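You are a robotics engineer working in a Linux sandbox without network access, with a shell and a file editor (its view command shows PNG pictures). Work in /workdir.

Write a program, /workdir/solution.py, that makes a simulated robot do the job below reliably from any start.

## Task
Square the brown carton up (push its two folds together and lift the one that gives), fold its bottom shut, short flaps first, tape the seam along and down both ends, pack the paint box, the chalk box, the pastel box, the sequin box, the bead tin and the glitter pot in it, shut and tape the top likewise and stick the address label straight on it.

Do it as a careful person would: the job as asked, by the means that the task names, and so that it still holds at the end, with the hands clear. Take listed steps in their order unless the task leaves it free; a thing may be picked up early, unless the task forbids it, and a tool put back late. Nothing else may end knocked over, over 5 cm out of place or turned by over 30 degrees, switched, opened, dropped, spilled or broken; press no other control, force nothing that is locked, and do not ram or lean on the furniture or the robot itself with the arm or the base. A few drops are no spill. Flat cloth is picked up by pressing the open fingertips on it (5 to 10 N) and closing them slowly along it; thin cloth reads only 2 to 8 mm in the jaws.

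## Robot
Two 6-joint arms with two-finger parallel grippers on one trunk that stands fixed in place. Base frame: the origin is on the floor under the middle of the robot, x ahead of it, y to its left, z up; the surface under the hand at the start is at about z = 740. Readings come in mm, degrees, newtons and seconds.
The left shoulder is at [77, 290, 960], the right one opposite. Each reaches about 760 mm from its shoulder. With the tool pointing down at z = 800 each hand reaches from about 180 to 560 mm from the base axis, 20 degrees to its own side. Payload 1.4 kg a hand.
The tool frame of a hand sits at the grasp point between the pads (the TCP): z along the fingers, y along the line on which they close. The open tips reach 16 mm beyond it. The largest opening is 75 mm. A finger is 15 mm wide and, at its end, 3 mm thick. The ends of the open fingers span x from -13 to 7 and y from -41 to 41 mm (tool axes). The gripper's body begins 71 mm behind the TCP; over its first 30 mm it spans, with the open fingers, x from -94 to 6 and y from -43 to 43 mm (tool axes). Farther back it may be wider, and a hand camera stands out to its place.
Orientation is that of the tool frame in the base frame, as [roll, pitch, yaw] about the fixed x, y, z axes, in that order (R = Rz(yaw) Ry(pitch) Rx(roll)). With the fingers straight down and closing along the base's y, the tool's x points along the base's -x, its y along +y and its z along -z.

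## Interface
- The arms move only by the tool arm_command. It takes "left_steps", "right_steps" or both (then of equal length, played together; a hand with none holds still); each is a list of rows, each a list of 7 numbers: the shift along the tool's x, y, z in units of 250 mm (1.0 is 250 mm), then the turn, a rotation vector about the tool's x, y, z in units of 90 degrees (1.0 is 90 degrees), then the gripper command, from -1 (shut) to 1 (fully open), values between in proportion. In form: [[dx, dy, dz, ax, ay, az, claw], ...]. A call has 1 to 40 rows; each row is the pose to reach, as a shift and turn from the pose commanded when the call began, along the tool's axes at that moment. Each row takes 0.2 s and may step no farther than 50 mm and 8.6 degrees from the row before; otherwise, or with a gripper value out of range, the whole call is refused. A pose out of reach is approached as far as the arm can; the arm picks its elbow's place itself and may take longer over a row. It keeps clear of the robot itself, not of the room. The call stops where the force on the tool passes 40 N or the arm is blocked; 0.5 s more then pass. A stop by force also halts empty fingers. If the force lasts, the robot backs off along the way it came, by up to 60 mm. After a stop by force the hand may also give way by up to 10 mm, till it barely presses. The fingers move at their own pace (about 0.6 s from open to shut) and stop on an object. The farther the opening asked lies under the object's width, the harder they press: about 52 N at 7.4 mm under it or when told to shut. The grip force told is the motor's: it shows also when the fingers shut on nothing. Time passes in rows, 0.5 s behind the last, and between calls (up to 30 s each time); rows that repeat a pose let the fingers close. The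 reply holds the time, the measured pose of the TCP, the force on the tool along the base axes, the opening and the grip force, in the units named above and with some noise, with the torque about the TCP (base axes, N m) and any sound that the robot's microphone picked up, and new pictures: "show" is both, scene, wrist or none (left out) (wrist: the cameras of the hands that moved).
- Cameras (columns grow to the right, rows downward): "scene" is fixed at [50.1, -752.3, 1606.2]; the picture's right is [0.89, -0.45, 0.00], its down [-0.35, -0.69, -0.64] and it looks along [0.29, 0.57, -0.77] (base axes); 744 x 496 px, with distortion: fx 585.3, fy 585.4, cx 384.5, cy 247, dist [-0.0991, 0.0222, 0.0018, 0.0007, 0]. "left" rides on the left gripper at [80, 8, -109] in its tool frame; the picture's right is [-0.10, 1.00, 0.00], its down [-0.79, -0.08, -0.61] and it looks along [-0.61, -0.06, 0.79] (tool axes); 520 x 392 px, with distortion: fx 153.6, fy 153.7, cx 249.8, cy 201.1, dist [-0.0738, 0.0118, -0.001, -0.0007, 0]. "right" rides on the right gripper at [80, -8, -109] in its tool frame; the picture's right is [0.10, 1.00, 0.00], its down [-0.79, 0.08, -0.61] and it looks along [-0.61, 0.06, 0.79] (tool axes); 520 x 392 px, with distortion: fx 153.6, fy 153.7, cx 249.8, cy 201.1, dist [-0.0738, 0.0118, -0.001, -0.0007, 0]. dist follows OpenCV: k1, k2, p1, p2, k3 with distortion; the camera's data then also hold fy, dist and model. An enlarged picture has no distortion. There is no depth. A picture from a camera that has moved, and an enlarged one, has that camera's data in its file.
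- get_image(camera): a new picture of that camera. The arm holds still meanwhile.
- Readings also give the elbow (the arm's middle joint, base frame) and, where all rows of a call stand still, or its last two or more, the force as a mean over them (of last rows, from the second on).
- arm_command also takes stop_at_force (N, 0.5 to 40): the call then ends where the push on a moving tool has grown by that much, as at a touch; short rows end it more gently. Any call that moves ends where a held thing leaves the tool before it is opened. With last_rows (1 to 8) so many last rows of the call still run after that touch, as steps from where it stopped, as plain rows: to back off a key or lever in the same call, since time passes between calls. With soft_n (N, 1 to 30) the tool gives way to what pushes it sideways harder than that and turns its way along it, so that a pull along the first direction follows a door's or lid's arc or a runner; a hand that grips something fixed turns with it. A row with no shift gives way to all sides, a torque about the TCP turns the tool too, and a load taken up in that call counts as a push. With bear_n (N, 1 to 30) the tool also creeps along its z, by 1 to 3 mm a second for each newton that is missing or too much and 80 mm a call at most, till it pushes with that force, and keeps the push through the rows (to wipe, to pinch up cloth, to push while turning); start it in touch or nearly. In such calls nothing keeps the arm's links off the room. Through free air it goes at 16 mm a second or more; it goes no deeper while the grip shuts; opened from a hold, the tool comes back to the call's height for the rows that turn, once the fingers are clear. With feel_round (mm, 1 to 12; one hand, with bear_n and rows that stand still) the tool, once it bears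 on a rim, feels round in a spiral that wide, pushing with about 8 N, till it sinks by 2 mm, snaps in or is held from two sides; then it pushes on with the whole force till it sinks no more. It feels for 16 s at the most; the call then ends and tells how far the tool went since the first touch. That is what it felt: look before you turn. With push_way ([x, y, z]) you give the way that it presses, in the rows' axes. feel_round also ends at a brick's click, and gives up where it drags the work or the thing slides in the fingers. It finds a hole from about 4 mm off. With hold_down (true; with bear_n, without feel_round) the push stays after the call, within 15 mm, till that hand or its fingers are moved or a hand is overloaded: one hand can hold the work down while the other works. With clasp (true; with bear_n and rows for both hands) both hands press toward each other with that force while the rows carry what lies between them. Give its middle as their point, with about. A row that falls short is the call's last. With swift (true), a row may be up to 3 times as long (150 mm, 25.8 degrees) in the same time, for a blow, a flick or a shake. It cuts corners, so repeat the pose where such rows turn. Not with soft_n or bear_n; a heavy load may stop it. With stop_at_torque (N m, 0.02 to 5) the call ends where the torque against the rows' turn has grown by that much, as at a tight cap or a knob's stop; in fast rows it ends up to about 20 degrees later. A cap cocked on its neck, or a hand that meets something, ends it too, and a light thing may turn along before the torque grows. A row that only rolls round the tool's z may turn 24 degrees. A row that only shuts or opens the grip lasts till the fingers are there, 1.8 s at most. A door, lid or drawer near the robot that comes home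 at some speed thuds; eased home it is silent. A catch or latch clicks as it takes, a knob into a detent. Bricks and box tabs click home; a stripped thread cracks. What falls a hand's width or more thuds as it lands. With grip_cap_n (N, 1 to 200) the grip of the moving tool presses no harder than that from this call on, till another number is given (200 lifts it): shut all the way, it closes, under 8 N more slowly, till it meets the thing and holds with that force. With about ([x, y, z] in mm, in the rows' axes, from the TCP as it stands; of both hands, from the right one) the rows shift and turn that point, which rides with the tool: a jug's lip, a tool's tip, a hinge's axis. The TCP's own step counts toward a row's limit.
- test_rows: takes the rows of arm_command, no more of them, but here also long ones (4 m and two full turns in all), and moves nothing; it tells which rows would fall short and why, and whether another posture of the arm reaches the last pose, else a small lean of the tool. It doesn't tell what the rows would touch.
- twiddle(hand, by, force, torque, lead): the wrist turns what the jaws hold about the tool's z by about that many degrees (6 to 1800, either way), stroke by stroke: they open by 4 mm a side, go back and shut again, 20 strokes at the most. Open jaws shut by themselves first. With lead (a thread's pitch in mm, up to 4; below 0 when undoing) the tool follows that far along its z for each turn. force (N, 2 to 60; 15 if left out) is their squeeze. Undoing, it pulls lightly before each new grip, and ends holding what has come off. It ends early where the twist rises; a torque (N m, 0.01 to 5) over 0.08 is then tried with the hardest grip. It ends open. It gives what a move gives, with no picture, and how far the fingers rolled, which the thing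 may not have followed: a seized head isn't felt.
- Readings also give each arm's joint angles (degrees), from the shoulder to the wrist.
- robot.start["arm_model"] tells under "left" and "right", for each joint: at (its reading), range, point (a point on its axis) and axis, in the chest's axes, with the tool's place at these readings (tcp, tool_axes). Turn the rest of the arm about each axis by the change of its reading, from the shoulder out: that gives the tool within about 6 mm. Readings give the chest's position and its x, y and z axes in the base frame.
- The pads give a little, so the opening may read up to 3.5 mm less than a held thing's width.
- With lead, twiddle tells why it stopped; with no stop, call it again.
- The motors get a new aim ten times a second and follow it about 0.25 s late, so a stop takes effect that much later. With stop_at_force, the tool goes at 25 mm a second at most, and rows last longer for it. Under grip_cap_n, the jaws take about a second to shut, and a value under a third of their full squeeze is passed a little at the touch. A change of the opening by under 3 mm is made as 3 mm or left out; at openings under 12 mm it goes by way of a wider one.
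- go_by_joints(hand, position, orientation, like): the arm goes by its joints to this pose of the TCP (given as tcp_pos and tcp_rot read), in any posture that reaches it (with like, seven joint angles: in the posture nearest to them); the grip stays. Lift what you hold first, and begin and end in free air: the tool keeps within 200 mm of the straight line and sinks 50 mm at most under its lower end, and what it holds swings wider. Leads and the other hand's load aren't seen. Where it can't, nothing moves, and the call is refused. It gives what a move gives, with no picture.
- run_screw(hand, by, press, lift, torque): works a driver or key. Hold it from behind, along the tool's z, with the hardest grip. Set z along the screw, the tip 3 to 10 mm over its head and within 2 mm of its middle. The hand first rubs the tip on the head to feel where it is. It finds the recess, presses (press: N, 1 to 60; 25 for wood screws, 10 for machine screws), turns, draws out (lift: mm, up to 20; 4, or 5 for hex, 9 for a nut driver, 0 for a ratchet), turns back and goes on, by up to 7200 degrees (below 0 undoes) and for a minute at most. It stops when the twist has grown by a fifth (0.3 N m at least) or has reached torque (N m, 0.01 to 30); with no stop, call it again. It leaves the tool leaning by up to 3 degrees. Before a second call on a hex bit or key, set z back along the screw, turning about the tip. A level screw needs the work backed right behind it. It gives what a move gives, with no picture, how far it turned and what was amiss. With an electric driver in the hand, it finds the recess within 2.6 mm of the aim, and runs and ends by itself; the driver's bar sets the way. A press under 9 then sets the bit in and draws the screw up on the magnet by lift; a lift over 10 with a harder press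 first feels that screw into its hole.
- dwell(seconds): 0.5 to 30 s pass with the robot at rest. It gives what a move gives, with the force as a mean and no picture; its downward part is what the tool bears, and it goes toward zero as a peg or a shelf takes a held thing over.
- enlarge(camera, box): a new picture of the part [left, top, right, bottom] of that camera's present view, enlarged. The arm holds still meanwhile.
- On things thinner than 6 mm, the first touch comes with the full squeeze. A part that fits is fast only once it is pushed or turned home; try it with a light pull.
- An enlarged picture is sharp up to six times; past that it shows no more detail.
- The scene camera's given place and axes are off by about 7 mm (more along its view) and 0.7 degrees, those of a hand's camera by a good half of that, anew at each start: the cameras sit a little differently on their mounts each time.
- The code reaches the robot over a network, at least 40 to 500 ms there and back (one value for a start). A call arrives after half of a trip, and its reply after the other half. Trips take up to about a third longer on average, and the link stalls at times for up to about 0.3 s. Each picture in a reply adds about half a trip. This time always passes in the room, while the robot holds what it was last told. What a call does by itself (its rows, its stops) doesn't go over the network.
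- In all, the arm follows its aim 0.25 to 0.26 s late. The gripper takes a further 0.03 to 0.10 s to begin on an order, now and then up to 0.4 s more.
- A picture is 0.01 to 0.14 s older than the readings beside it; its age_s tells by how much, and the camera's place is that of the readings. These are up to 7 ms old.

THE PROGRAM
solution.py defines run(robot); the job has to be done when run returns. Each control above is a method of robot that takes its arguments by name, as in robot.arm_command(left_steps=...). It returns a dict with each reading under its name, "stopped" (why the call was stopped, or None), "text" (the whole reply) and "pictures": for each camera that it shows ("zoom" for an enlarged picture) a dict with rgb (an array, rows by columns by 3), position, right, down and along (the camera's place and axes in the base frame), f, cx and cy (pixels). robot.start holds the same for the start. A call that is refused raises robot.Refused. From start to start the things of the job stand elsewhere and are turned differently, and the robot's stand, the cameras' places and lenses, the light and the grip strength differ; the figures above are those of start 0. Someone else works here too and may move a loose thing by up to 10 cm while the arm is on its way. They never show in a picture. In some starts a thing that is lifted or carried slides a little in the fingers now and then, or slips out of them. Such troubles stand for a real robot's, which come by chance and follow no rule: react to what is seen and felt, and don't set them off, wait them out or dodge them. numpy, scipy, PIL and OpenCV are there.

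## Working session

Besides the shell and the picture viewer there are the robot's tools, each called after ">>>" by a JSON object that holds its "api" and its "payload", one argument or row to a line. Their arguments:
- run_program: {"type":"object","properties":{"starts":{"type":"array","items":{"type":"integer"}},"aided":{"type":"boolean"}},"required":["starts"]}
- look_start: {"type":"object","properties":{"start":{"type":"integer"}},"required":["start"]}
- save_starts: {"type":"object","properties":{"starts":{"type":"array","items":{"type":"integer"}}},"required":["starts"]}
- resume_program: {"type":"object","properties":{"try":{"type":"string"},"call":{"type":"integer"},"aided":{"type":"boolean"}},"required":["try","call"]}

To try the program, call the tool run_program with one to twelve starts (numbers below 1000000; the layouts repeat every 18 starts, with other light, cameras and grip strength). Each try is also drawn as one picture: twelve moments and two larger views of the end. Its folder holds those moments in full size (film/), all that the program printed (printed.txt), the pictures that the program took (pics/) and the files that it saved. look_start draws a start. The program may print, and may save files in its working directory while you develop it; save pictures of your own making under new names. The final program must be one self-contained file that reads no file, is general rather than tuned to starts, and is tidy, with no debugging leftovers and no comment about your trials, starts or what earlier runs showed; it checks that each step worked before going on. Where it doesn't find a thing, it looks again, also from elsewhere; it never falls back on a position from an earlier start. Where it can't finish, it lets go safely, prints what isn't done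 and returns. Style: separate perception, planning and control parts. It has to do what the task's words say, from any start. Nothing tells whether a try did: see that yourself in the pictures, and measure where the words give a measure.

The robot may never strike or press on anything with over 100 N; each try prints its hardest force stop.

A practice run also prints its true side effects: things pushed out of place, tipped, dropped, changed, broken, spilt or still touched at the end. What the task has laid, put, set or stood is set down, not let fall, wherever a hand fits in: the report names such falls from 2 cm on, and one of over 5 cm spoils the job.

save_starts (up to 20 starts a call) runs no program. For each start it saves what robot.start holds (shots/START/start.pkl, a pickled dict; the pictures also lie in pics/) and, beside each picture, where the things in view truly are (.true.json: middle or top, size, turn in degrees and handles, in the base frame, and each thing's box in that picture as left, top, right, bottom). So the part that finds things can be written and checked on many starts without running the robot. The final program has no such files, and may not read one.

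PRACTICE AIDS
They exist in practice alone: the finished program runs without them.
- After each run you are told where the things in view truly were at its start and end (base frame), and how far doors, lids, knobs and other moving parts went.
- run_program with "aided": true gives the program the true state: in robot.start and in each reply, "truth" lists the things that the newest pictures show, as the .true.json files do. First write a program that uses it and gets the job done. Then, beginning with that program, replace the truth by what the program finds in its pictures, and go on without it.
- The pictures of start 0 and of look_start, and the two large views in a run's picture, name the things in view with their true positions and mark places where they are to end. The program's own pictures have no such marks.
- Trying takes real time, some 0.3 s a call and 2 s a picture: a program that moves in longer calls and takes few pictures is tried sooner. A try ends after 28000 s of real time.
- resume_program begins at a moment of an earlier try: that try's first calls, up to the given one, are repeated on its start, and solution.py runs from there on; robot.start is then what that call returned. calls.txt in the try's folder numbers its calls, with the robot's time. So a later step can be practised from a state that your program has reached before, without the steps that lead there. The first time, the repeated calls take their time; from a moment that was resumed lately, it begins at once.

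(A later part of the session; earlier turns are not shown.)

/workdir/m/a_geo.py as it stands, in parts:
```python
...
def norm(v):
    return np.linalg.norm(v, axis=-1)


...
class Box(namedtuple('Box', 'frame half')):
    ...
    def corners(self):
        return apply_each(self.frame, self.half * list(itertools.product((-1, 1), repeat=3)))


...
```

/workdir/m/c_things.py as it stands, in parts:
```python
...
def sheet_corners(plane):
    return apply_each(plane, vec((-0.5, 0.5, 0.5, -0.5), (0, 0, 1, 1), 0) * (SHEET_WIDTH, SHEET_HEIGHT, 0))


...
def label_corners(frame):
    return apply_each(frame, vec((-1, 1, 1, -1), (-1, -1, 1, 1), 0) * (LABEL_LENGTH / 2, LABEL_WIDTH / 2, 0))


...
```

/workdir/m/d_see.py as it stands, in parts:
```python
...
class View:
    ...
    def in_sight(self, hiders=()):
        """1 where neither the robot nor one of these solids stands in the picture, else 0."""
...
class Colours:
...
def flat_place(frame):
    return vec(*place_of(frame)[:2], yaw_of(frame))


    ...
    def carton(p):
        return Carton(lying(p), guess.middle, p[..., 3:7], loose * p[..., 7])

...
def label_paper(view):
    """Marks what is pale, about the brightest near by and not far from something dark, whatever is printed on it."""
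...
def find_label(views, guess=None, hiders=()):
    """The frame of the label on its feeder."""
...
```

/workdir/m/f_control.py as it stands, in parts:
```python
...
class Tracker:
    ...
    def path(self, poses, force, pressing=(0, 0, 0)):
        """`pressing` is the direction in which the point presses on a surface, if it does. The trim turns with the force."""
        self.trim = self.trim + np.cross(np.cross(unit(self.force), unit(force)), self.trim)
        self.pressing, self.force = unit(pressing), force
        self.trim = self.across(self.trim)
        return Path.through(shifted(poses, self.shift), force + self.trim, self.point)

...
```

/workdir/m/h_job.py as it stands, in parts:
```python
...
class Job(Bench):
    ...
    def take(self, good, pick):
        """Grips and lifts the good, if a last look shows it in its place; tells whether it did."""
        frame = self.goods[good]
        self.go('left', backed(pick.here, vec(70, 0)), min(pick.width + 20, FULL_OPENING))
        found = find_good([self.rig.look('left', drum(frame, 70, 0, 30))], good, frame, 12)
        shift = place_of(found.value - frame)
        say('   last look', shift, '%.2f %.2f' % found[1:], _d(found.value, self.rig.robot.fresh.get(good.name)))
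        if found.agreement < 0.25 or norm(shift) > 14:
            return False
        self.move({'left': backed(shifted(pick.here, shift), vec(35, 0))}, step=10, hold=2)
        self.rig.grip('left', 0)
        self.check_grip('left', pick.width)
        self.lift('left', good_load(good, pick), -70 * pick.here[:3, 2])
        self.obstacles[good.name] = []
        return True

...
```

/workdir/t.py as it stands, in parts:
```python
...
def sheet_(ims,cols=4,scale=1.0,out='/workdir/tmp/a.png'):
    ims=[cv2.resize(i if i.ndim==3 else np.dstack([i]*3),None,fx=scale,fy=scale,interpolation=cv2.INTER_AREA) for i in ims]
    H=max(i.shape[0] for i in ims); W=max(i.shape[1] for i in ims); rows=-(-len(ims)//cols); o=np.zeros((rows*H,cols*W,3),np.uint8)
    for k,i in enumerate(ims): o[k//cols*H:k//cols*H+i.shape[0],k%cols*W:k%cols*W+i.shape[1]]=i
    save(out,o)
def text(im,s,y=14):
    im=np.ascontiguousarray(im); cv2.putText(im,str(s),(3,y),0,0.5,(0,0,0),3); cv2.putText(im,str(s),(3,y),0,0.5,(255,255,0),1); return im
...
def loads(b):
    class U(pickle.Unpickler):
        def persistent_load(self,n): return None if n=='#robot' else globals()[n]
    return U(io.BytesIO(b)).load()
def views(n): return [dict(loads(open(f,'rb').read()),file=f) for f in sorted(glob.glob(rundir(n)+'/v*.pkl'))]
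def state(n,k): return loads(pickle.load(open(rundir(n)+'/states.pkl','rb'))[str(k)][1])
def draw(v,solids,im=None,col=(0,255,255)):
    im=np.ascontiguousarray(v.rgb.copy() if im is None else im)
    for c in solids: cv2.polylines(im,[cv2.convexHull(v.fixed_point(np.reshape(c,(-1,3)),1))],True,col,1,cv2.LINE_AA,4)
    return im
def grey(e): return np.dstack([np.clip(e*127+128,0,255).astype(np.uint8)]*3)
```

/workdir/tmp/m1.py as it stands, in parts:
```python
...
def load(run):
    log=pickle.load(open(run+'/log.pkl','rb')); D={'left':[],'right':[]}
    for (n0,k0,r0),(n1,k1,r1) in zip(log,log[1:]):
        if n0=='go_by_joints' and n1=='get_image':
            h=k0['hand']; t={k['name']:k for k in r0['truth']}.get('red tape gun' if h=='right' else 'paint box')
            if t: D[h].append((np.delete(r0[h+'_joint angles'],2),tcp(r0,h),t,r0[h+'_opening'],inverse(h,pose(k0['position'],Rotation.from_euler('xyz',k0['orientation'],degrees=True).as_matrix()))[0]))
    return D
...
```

```bash
cd /workdir && F(){ grep -v "fit" runs/091_start$1/dev.txt | cut -c1-170 | sed 's/ F \[.*o / o/'; }; F 65 | awk '/== 6/{p=1} p' | grep "SEE.*carton" | head -3; F 65 | grep -B12 -A14 "TROUBLE 311" | cut -c1-140; ./py - <<'E'
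from t import *
j=state((91,65),6)[0]; print(j.station, j.sheet[0,3], flat_place(j.carton.frame)); print(TRUNK_BOXES[0].corners().min(0),TRUNK_BOXES[0].corners().max(0)); print([ (b.corners().min(0),b.corners().max(0)) for b in TRUNK_BOXES[1:]])
E
```

```text
  SEE 258 carton [ 335.6 -104.1   52.7] [90. 80. 88. 61.] sk -0 | T90 mid [ 335.5 -104.   876. ] yaw 52.1 bb:53 fb:51 lb:89 lt:1 lw:88 rb:89
  SEE 270 carton [ 334.  -103.2   50.1] [90. 92. 90. 93.] sk -0 | T90 mid [ 335. -103.  876.] yaw 52.0 bb:90 fb:90 lb:90 lw:88 rb:90
  SEE 330 carton [ 334.5 -102.8   52.9] [90. 94. 89. 97.] sk 0 | T90 mid [ 335.5 -102.5  876. ] yaw 52.3 bb:90 fb:90 ft:1 lb:90 lt:1 lw:88 rb:90
   roll 305 [30. 12. 58.] off [-1. -1.  0.] shift [ 0.  4. -9.] trim [0.3 0.2 0. ] heard: rip
   grip [-193.7    5.8    4.   180. ] [-193.3    5.7    3.7  180. ]
  mv 307 r [ 231.   -4. 1106.] err [ 1. -2.  1.] 0d o21.7
   roll 307 [50. 12. 53.] off [-1. -2.  1.] shift [ 0.  4. -9.] trim [0.3 0.2 0. ] heard: rip
  mv 308 r [ 201.   20. 1096.] err [ 0. -1.  0.] 0d o21.7
   roll 308 [71. 12. 47.] off [-1. -1.  1.] shift [ 0.  4. -9.] trim [0.4 0.3 0. ] heard: rip
  mv 309 r [ 173.   44. 1085.] err [ 1. -1.  0.] 0d o21.7
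   roll 309 [91. 12. 41.] off [-0. -2.  1.] shift [ 0.  4. -8.] trim [0.4 0.3 0. ] heard: rip
  mv 310 r [ 156.   58. 1083.] err [ 2. -2.  0.] 0d o21.7
   roll 310 [112.  12.  40.] off [-1. -3.  1.] shift [ 0.  4. -7.] trim [0.2 0.5 0. ] heard: rip
  ! 311 arm_command right hand out of reach, approached as far as the arm can: row 1 (row 1: the arm would meet the robot's body; short by 5
  mv 311 r [ 156.   58. 1083.] err [0. 0. 0.] 0d o21.7
  TROUBLE 311 Trouble('a move was stopped: out of reach') 5 ['attempt:2131', 'tape:2532', 'roll:2491', 'hmove:2782', 'move:1858']
  mv 312 l [295.  36. 980.] err [-0.  0. -4.] 1d o0.0
  mv 313 r [ 179.   18. 1125.] err [-2.  2. -8.] 4d o21.7
  mv 314 l [295.  36. 980.] err [-0.  0. -3.] 1d o0.0
  ! 317 arm_command heard: snap
  mv 317 r [ 303. -447.  842.] err [-1. -1.  1.] 1d o21.7
  mv 320 r [ 305. -447.  764.] err [ 1. -1.  1.] 1d o21.7
  mv 321 r [ 304. -448.  752.] err [ 1. -1.  3.] 0d o21.7
  mv 322 r [ 304. -447.  751.] err [ 0. -1.  2.] 0d o41.9
  mv 323 r [ 303. -446.  838.] err [-0.  1. -3.] 1d o41.9
  mv 324 r [ 304. -446.  840.] err [-0.  0. -1.] 0d o0.0
  mv 325 l [ 189.   12. 1003.] err [-0.  0. -1.] 0d o0.0
  mv 327 l [ 223.   29. 1094.] err [ 1. -0. -1.] 0d o0.0
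  mv 329 r [ 243. -166. 1083.] err [-0.  2. -2.] 1d o0.0
  SEE 330 carton [ 334.5 -102.8   52.9] [90. 94. 89. 97.] sk 0 | T90 mid [ 335.5 -102.5  876. ] yaw 52.3 bb:90 fb:90 ft:1 lb:90 lt:1 lw:88 r
[396.9 -40. ] 544.9158546364072 [ 335.  -103.5   52.6]
[ -90. -425.  815.] [164. 425. 855.]
[(array([ -90., -425.,  855.]), array([130., 425., 893.])), (array([-95., -32., 893.]), array([ -25.,   32., 1600.]))]
```

```bash
cd /workdir && F(){ grep -v "fit" runs/091_start$1/dev.txt | cut -c1-130 | sed 's/ F \[.*o / o/'; }; F 65 | awk '/== 4/{p=1} /== 6/{p=0} p' | grep "SEE\|==\|!" ; F 65 | awk '/== 5/{p=1} /== 6/{p=0} p' | sed -n 5,18p
```

```text
== 4 fold the short bottom flaps  call 136 t 315 real 309
  SEE 140 carton [390.7 -40.7  -4.7] [0. 0. 0. 0.] sk -3 | T90 mid [393.  -39.5 876. ] yaw -4.7 bb:0 fb:0 lb:0 lw:87 rb:-0
  SEE 166 carton [390.3 -42.1  -5.1] [89.  0. 89.  0.] sk 0 | T90 mid [393.5 -40.5 876. ] yaw -4.9 bb:-1 fb:-1 lb:88 lw:88 rb:89
== 5 fold the long bottom flaps  call 166 t 388 real 423
  SEE 172 carton [390.4 -43.9  -4.9] [90.  0. 90.  0.] sk -0 | T90 mid [393.5 -40.5 876. ] yaw -4.9 bb:-1 fb:-1 lb:88 lt:1 lw:88 r
  SEE 176 carton [390.3 -42.3  -5.1] [88.  0. 90.  0.] sk 0 | T90 mid [393.5 -40.5 876. ] yaw -4.9 bb:-1 fb:-1 lb:88 lw:88 rb:89
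  SEE 189 carton [395.6 -39.2  46.2] [89.  0. 90.  0.] sk -0 | T90 mid [397.5 -41.  876. ] yaw 46.5 bb:-1 fb:-0 lb:88 lw:88 rb:88
  SEE 218 carton [349.3 -88.6  50.8] [88. 37. 89. 22.] sk -0 | T90 mid [350. -90. 876.] yaw 50.7 bb:14 fb:31 lb:88 lt:1 lw:88 rb:8
  SEE 252 carton [ 335.  -103.5   52.6] [89. 77. 88. 60.] sk -0 | T90 mid [ 335.5 -104.   876. ] yaw 52.1 bb:53 fb:51 lb:89 lt:1 l
  SEE 172 carton [390.4 -43.9  -4.9] [90.  0. 90.  0.] sk -0 | T90 mid [393.5 -40.5 876. ] yaw -4.9 bb:-1 fb:-1 lb:88 lt:1 lw:88 r
  mv 173 l [ 303.   79. 1102.] err [-1.  1. -0.] 0d o0.0
  mv 175 r [ 286. -145. 1101.] err [-0.  0. -0.] 0d o0.0
  SEE 176 carton [390.3 -42.3  -5.1] [88.  0. 90.  0.] sk 0 | T90 mid [393.5 -40.5 876. ] yaw -4.9 bb:-1 fb:-1 lb:88 lw:88 rb:89
  mv 177 r [ 291. -388. 1059.] err [ 1.  2. -1.] 1d o0.0
  mv 178 l [ 308.  -16. 1050.] err [ 1.  1. -0.] 0d o44.3
  mv 179 l [308. -16. 987.] err [ 1.  2. -2.] 1d o44.3
  mv 180 l [308. -16. 987.] err [ 1.  2. -2.] 1d o2.5
  mv 181 l [326. -90. 989.] err [-1.  0. -1.] 0d o2.5
  mv 182 l [326. -90. 989.] err [-1.  0. -1.] 0d o2.5
  mv 183 l [327. -91. 991.] err [ 1. -1.  1.] 0d o44.3
  mv 184 l [ 327.  -91. 1050.] err [ 1. -1.  1.] 0d o44.3
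  mv 185 l [ 326.  -91. 1050.] err [ 0. -1.  0.] 0d o0.0
  mv 186 l [ 278.   85. 1108.] err [ 0. -1.  1.] 0d o0.0
```

```bash
cd /workdir && grep -v fit runs/091_start65/dev.txt | awk '/SEE 189/{p=1} /SEE 218/{p=0} p' | cut -c1-110 | sed 's/ F \[.*w /  w/; s/ o .*//' | sed -n 2,34p; for d in runs/08[7]_* runs/091_*; do grep "SEE\|==" $d/dev.txt | grep -v "gun\|label" | awk -v d=$d '/== (5|15|4|14) /{p=1;s=s" |"} /== (6|16) /{p=0} p&&/carton \[/{gsub(/\[/," ");gsub(/\]/," ");x=$4;y=$5; if(px!=""&&(x-px)^2+(y-py)^2>144) s=s sprintf(" %d:(%d,%d)",$2,x-px,y-py); px=x;py=y} /== 7 /{px=""} END{print d,s}'; done | sed 's/runs.//'
```

```text
  mv 190 l [ 482.   51. 1057.] err [1. 0. 1.] 0d  w[0. 0. 0.]
  mv 191 r [ 308. -128. 1056.] err [-2.  1.  0.] 0d  w[0. 0. 0.]
  mv 192 l [469.  36. 997.] err [ 1. -0. -3.] 1d  w[0. 0. 0.]
  mv 192 r [ 321. -115. 1002.] err [-2. -0.  2.] 0d  w[0. 0. 0.]
  mv 193 l [459.  26. 993.] err [ 2.  1. -3.] 0d  w[0. 0. 0.]
  mv 193 r [ 331. -105.  992.] err [-3. -2. -4.] 1d  w[0. 0. 0.]
  mv 194 l [459.  25. 994.] err [ 2.  0. -2.] 0d  w[-0.  0.  0.]
  mv 194 r [ 331. -104.  992.] err [-3. -1. -4.] 1d  w[ 1.  1. -0.]
  mv 195 l [446.  15. 997.] err [-1.  1.  3.] 1d  w[-3. -2. -0.]
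  mv 195 r [345. -93. 996.] err [ 1. -0.  2.] 1d  w[ 3.  3. -1.]
  mv 196 l [441.   8. 993.] err [4. 4. 4.] 1d  w[-3. -3. -2.]
  mv 196 r [351. -84. 987.] err [-3. -2. -3.] 1d  w[ 3.  4. -2.]
  mv 197 l [440.   6. 991.] err [3. 2. 1.] 0d  w[-3. -4. -2.]
  mv 197 r [351. -84. 986.] err [-3. -1. -3.] 1d  w[ 4.  4. -2.]
  mv 198 l [440.   3. 976.] err [12.  7. -5.] 3d  w[-3. -4. -4.]
  mv 198 r [359. -75. 977.] err [-3. -1. -4.] 1d  w[ 4.  4. -4.]
  mv 199 l [437.   0. 977.] err [ 9.  5. -5.] 2d  w[-4. -5. -3.]
  mv 199 r [359. -76. 976.] err [-3. -2. -5.] 1d  w[ 5.  5. -4.]
  mv 200 l [434.  -2. 977.] err [ 6.  3. -5.] 2d  w[-5. -5. -3.]
  mv 200 r [359. -76. 975.] err [-3. -2. -6.] 1d  w[ 5.  5. -3.]
  mv 201 l [429.  -4. 977.] err [ 1.  1. -5.] 1d  w[-6. -5. -2.]
  mv 201 r [359. -76. 973.] err [-3. -2. -8.] 2d  w[ 5.  5. -3.]
  mv 202 l [428.  -4. 977.] err [-0.  1. -5.] 1d  w[-6. -5. -2.]
  mv 202 r [360. -76. 974.] err [-3. -2. -7.] 2d  w[ 5.  5. -3.]
  mv 203 l [418. -12. 973.] err [-4. -0.  2.] 1d  w[-6. -5. -3.]
  mv 203 r [367. -69. 965.] err [-3. -2. -6.] 1d  w[ 5.  5. -4.]
  mv 204 l [418. -13. 973.] err [-4. -0.  2.] 1d  w[-5. -5. -4.]
  mv 204 r [372. -66. 970.] err [ 3.  0. -1.] 0d  w[ 5.  5. -4.]
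  mv 205 l [389. -20. 941.] err [-28.  -2. -18.] 7d  w[-4. -5. -6.]
  mv 205 r [375. -61. 954.] err [ 0. -0. -5.] 1d  w[ 4.  5. -5.]
  mv 206 l [399. -22. 943.] err [-18.  -5. -16.] 4d  w[-2. -3. -3.]
  mv 206 r [376. -60. 955.] err [ 1.  1. -4.] 0d  w[ 4.  4. -4.]
  mv 207 l [412. -22. 953.] err [-4. -5. -6.] 1d  w[-0. -2. -1.]
087_start36  | |
087_start37  | | | | 592:(118,-11)
087_start39  | | | | 563:(18,-3)
087_start40  | | | | 608:(67,-1)
087_start41  | | | | 531:(17,1)
087_start44  | | | | 571:(14,-1)
087_start46 
087_start48  | | 218:(12,-2) | | 561:(18,3)
087_start50  | | | | 554:(72,-1)
087_start51  | | | | 564:(20,0)
087_start52  | | | | 605:(28,-2)
087_start53  | | | | 600:(16,0)
091_start54  | | 230:(5,-17)
091_start56  | | 171:(13,-7) | | 548:(27,2)
091_start58  | | | | 553:(71,-6)
091_start60  | | | | 541:(20,-4)
091_start61  | |
091_start62  | |
091_start63  | | | | 547:(59,-3)
091_start64  | | 213:(15,-2) | | 545:(20,-2)
091_start65  | | 218:(-46,-49) 252:(-14,-14)
091_start67  | | | | 631:(18,0)
091_start68  | |
091_start70  | | 223:(12,-13)
```

```bash
cd /workdir && F(){ grep -v "fit" runs/091_start$1/dev.txt | cut -c1-130 | sed 's/ F \[.*o / o/'; }; F 67 | grep "SEE.*label"; grep -A12 "== 18" runs/091_start67/dev.txt | grep fit | head -5; sed -n '/^def label_paper/,/^def find_label_over/p' m/d_see.py; ./py - <<'E'
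from t import *
j=state((91,67),18)[0]
vs=[d for d in views((91,67)) if d['tag']=='18'][:3]
ims=[]
for d in vs:
    v=d['view']; ims+=[draw(v,[label_corners(j.label)]),grey(label_paper(v))]
    f=find_label([v],j.label,[sheet_corners(j.sheet)]); print(flat_place(f.value),f[1:])
sheet_(ims,6,0.5)
E
```

```text
  SEE 50 label [ 600.7 -432.3   34. ] err [-1.3  1.7 -0. ]
  SEE 774 label [ 601.5 -430.7   34.4] err [-0.5  3.3  0.4]
     fit [ 601. -431.   34.] 0.88 0.95
     fit [386. -85.  30.  90.  95.  89.  92.  -1.] 0.94 0.98
def label_paper(view):
    """Marks what is pale, about the brightest near by and not far from something dark, whatever is printed on it."""
    colours, near = Colours(view), int(view.matrix[0, 0] / 12) + 3
    light = closed(colours.light, view, 16)
    brightest, darkest = cv2.dilate(light, np.ones((near, near))), cv2.erode(light, np.ones((4 * near, 4 * near)))
    margins = [(light / brightest - 0.78) / 0.06, (light / colours.table_light - 1.05) / 0.1, (light / (darkest + 1) - 2) / 0.3,
               closed((0.3 - norm(colours.tint)) / 0.05, view, 16)]
    return np.clip(np.minimum.reduce(margins), -1, 1)


def find_label(views, guess=None, hiders=()):
    """The frame of the label on its feeder."""
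    def frame(p):
        return lying(p, FEEDER_HEIGHT)

    def both(p):
        return [label_corners(frame(p)), feeder_box(frame(p)).corners()]

    if guess is None:
        starts = sweep_over(range(500, 860, 20), range(-650, -180, 20), range(-40, 41, 20))
    else:
        starts = flat_place(guess) * (1, 1, 0) + sweep_over(range(-120, 121, 15), range(-120, 121, 15), range(-45, 46, 15))
    terms = [(label_paper, lambda p: both(p)[:1]),
             (lambda view: 0.6 * np.maximum(Colours(view).dark(), np.minimum(label_paper(view), 0)), both)]
    found = locate(views, terms, starts, (10, 10, 8), hiders)
    return found._replace(value=frame(found.value))


def find_label_over_carton(views, carton, guess, droop):
[ 601.5 -430.7   34.4] (0.8758043676878421, 0.9531425707267992)
[ 597.8 -420.4   33.4] (0.838696069413772, 0.8492975344603089)
[ 605.9 -295.3   58.6] (0.905001538764348, 0.013982228053513394)
```

View /workdir/tmp/a.png

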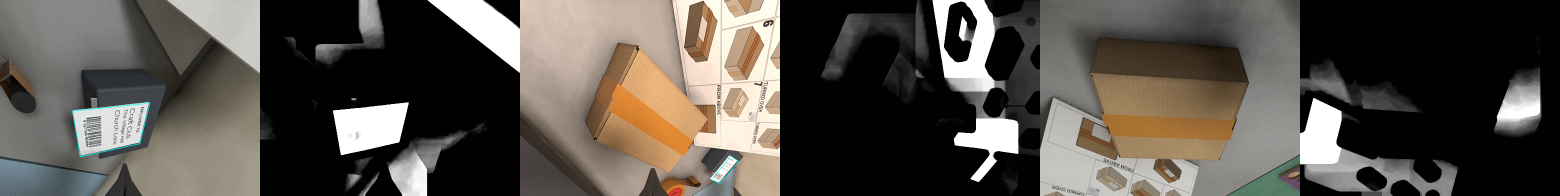

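```bash
cd /workdir && awk '/== 18/{p=1} p' runs/091_start67/dev.txt | grep -v " mv " | cut -c1-110 | sed -n 1,16p; ./py - <<'E'
from t import *
j=state((91,67),18)[0]
vs=[d for d in views((91,67)) if d['tag']=='18'][5:9]
ims=[]
for d in vs:
    v=d['view']; ims+=[text(draw(v,[label_corners(j.label)]),d['file'][-7:]),grey(label_paper(v)*v.in_sight([sheet_corners(j.sheet)]))]
sheet_(ims,4,0.6)
E
```

```text
== 18 stick the label on  call 772 t 1778 real 2020
     fit [ 601. -431.   34.] 0.88 0.95
  SEE 774 label [ 601.5 -430.7   34.4] err [-0.5  3.3  0.4]
     fit [386. -85.  30.  90.  95.  89.  92.  -1.] 0.94 0.98
  SEE 778 carton [385.9 -85.2  29.8] [90. 95. 89. 92.] sk -0 | T90 mid [386. -85. 792.] yaw 30.6 bt:90 ft:90 l
     fit [380. -59. -23.  91.  97.  90.  93.   2.] 0.94 0.97
  SEE 789 carton [380.4 -58.8 -22.6] [91. 97. 90. 93.] sk 0 | T90 mid [381.5 -61.5 792. ] yaw -22.5 bb:90 bt:9
     fit [ 599. -431.   35.] 0.41 0.96
     fit [ 602. -433.   35.] 0.38 0.92
     fit [ 634. -273.  -52.] -1.00 0.21
     fit [ 600. -431.   35.] -0.15 0.87
  TROUBLE 797 Trouble('the label was not found') 6 ['attempt:2131', 'stick_label:2617', 'take_label:2625', 'g:
     fit [ 600. -432.   35.] 0.46 0.96
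     fit [ 603. -434.   36.] 0.36 0.92
     fit [ 628. -268.  -43.] -1.00 0.15
     fit [ 601. -430.   36.] -0.20 0.89
```

View /workdir/tmp/a.png

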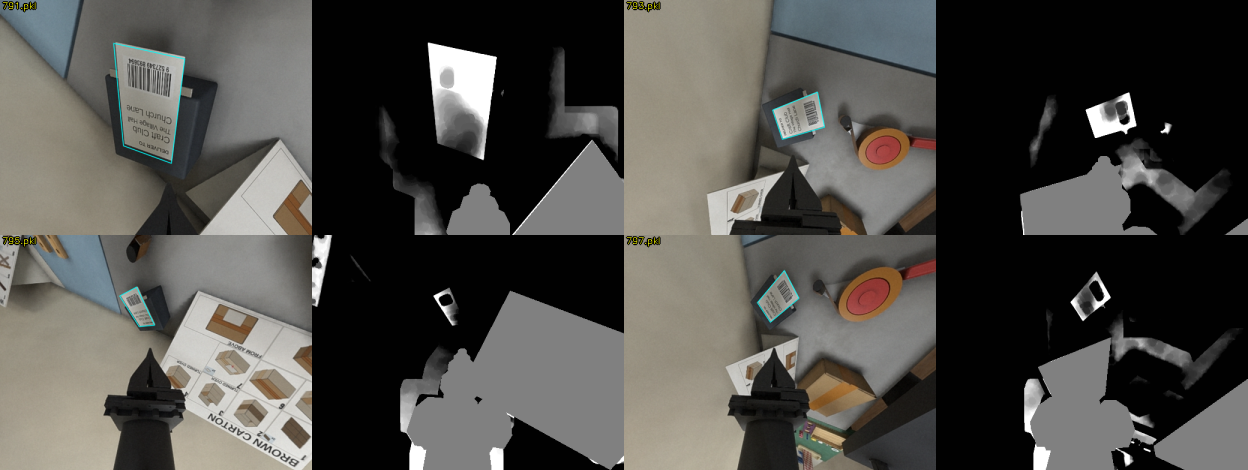

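```bash
cd /workdir && cat > tmp/lab.py <<'E'
from t import *
import re,sys
src=open('m/d_see.py').read(); fn=src[src.index('def label_paper'):src.index('def find_label(')]
cases=[]
for d in sorted(glob.glob('runs/08[67]_*')+glob.glob('runs/091_*')):
    txt=open(d+'/dev.txt').read(); S=pickle.load(open(d+'/states.pkl','rb'))
    if '2' not in S: continue
    j=loads(S['2'][1])[0]; ns=[int(n) for n in re.findall(r'SEE (\d+) label',txt)]
    if not ns: continue
    for n,g in [(ns[0]-2,None)]+[(n,j.label) for n in ns]+([(n,j.label) for n in (791,793,797)] if d.endswith('67') else []):
        f=d+f'/v{n:03d}.pkl'
        if os.path.exists(f): cases.append((d[5:],n,loads(open(f,'rb').read())['view'],g,j))
thr=sys.argv[1]
exec(fn.replace('- 1.05) / 0.1','- %s) / 0.1'%thr))
out=[]
for d,n,v,g,j in cases:
    f=find_label([v],g,[sheet_corners(j.sheet)]); e=flat_place(f.value)-flat_place(j.label)
    out.append((f[1],norm(e[:2]),abs(e[2]),g is None))
    if f[1]<0.6 or norm(e[:2])>(8 if g is not None else 25) or abs(e[2])>4: print(thr,d,n,g is None,'%.2f %.2f'%f[1:],e)
o=np.array(out); print(thr,len(o),[np.percentile(o[o[:,3]==k,:3],(10,50,90),axis=0).T.round(2).tolist() for k in (0,1)])
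E
cat py; (./py - 1.05 < tmp/lab.py > tmp/l1.txt &  ./py - 0.85 < tmp/lab.py > tmp/l2.txt; wait); cat tmp/l1.txt tmp/l2.txt
```

```text
#!/bin/bash
cd /workdir; OMP_NUM_THREADS=1 OPENBLAS_NUM_THREADS=1 PYTHONPATH=/workdir:$PYTHONPATH exec python3 "$@"
1.05 087_start39 50 True 0.23 0.95 [-5.3  3.5 -3. ]
1.05 087_start52 770 False 0.87 0.94 [-11.    3.2   0.5]
1.05 091_start61 50 True 0.75 0.90 [-5.   1.1  6.1]
1.05 091_start67 791 False 0.41 0.96 [-1.6  0.9  0.7]
1.05 091_start67 793 False 0.38 0.92 [ 1.5 -0.8  0.6]
1.05 091_start67 797 False -0.99 0.53 [ 45.8 156.8 -78.1]
1.05 091_start70 58 True 0.51 0.86 [-5.6  7.7  0.1]
1.05 102 [[[0.72, 0.83, 0.87], [0.03, 0.62, 3.6], [0.01, 0.19, 1.07]], [[0.72, 0.79, 0.86], [1.97, 4.3, 6.1], [0.31, 1.08, 2.92]]]
0.85 087_start39 50 True 0.23 0.95 [-5.3  3.5 -3. ]
0.85 087_start52 770 False 0.87 0.94 [-11.    3.2   0.5]
0.85 091_start61 50 True 0.75 0.90 [-5.   1.1  6.1]
0.85 091_start67 791 False 0.41 0.96 [-1.6  0.9  0.7]
0.85 091_start67 793 False 0.38 0.92 [ 1.5 -0.8  0.6]
0.85 091_start67 797 False -0.99 0.53 [ 45.8 156.8 -78.1]
0.85 091_start70 58 True 0.51 0.86 [-5.6  7.7  0.1]
0.85 102 [[[0.72, 0.83, 0.87], [0.03, 0.62, 3.6], [0.01, 0.19, 1.07]], [[0.72, 0.79, 0.86], [1.97, 4.3, 6.1], [0.31, 1.08, 2.92]]]
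```

```bash
cd /workdir && sed -i "s/^exec(fn.replace(\(.*\)))$/import t; exec(fn.replace(\1),vars(t))/" tmp/lab.py && grep -n "exec(fn" tmp/lab.py && (./py - 0.95 < tmp/lab.py > tmp/l1.txt &  ./py - 0.8 < tmp/lab.py > tmp/l2.txt; wait); cat tmp/l1.txt tmp/l2.txt
```

```text
14:import t; exec(fn.replace('- 1.05) / 0.1','- %s) / 0.1'%thr),vars(t))
0.95 086_start26 50 False 0.52 0.96 [-45.3  32.6 -30.6]
0.95 087_start39 50 True 0.51 0.96 [-5.4  3.2 -2.8]
0.95 087_start52 770 False 0.87 0.94 [-11.    3.1   0.5]
0.95 087_start53 48 True 0.72 0.86 [-108.5   88.1   11.3]
0.95 087_start53 825 False 0.46 0.97 [-60.3  47.8 -29. ]
0.95 091_start60 682 False 0.61 0.96 [-85.2  30.8 -20.8]
0.95 091_start61 50 True 0.75 0.90 [-5.1  1.2  6.1]
0.95 091_start67 797 False 0.41 0.86 [-0.3  1.3  1. ]
0.95 091_start70 58 True 0.50 0.88 [-4.1  8.3 -0.4]
0.95 102 [[[0.7, 0.83, 0.87], [0.04, 0.93, 3.9], [0.01, 0.24, 1.35]], [[0.72, 0.79, 0.86], [2.01, 4.29, 6.36], [0.32, 1.07, 3.12]]]
0.8 086_start21 48 True 0.60 0.97 [-124.    -7.8  -70.5]
0.8 086_start22 50 False 0.33 0.94 [-36.1  70.8 -41.3]
0.8 086_start23 50 True 0.50 0.97 [-107.1  -13.9   57.8]
0.8 086_start26 48 True 0.61 0.96 [-134.2  -56.6  -20.3]
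0.8 086_start26 50 False 0.55 0.96 [-48.   33.9 -30.3]
0.8 086_start33 48 True 0.44 0.95 [-69.3   8.4 -17.7]
0.8 086_start34 52 True 0.61 0.96 [-62.9  84.3 -12.6]
0.8 086_start35 48 True 0.85 0.87 [-111.1   82.6   -5. ]
0.8 086_start35 50 False 0.58 0.96 [-40.7  13.5  -6.8]
0.8 087_start40 50 False 0.44 0.97 [-36.2  54.1 -56.6]
0.8 087_start41 50 True 0.44 0.96 [-102.3  -16.5   56.7]
0.8 087_start44 728 False 0.53 0.98 [-19.9  43.4 -53.3]
0.8 087_start48 50 True 0.68 0.95 [-142.1   23.3  -52.3]
0.8 087_start48 52 False 0.49 0.96 [-1.9  9.3 25.7]
0.8 087_start48 711 False 0.44 0.95 [-5.1 11.8 30.6]
0.8 087_start51 48 True 0.44 0.97 [-65.1   7.6 -19.2]
0.8 087_start52 770 False 0.87 0.94 [-11.    3.2   0.5]
0.8 087_start53 48 True 0.88 0.85 [-109.9   86.8   -0.6]
0.8 087_start53 50 False 0.66 0.96 [-37.5  12.5  -9.1]
0.8 087_start53 825 False 0.64 0.97 [-61.6  46.3 -30.3]
0.8 091_start58 691 False 0.41 0.96 [-28.5  48.  -59.5]
0.8 091_start58 708 False 0.37 0.98 [-27.7  48.6 -59.7]
0.8 091_start60 48 True 0.79 0.73 [-125.8   46.1  -10.8]
0.8 091_start60 50 False 0.58 0.97 [-63.    0.6   5.9]
0.8 091_start60 682 False 0.61 0.96 [-61.4   2.9   0.4]
0.8 091_start60 699 False 0.59 0.96 [-59.6   2.4  -2.8]
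0.8 091_start61 50 True 0.73 0.92 [-6.6  1.4  7.7]
0.8 091_start62 50 False 0.60 0.98 [-39.3  31.2 -31.7]
0.8 091_start64 50 False 0.39 0.97 [-52.8  15.9 -23.1]
0.8 091_start64 688 False 0.44 0.97 [-50.5  12.1 -21.1]
0.8 091_start64 705 False 0.38 0.98 [-53.   10.8 -22.8]
0.8 091_start70 58 True 0.51 0.89 [-5.4  7.6  0.3]
0.8 102 [[[0.44, 0.82, 0.87], [0.12, 1.59, 56.8], [0.02, 0.59, 30.41]], [[0.5, 0.79, 0.86], [1.98, 5.2, 137.12], [0.36, 1.1, 42.67]]]
```

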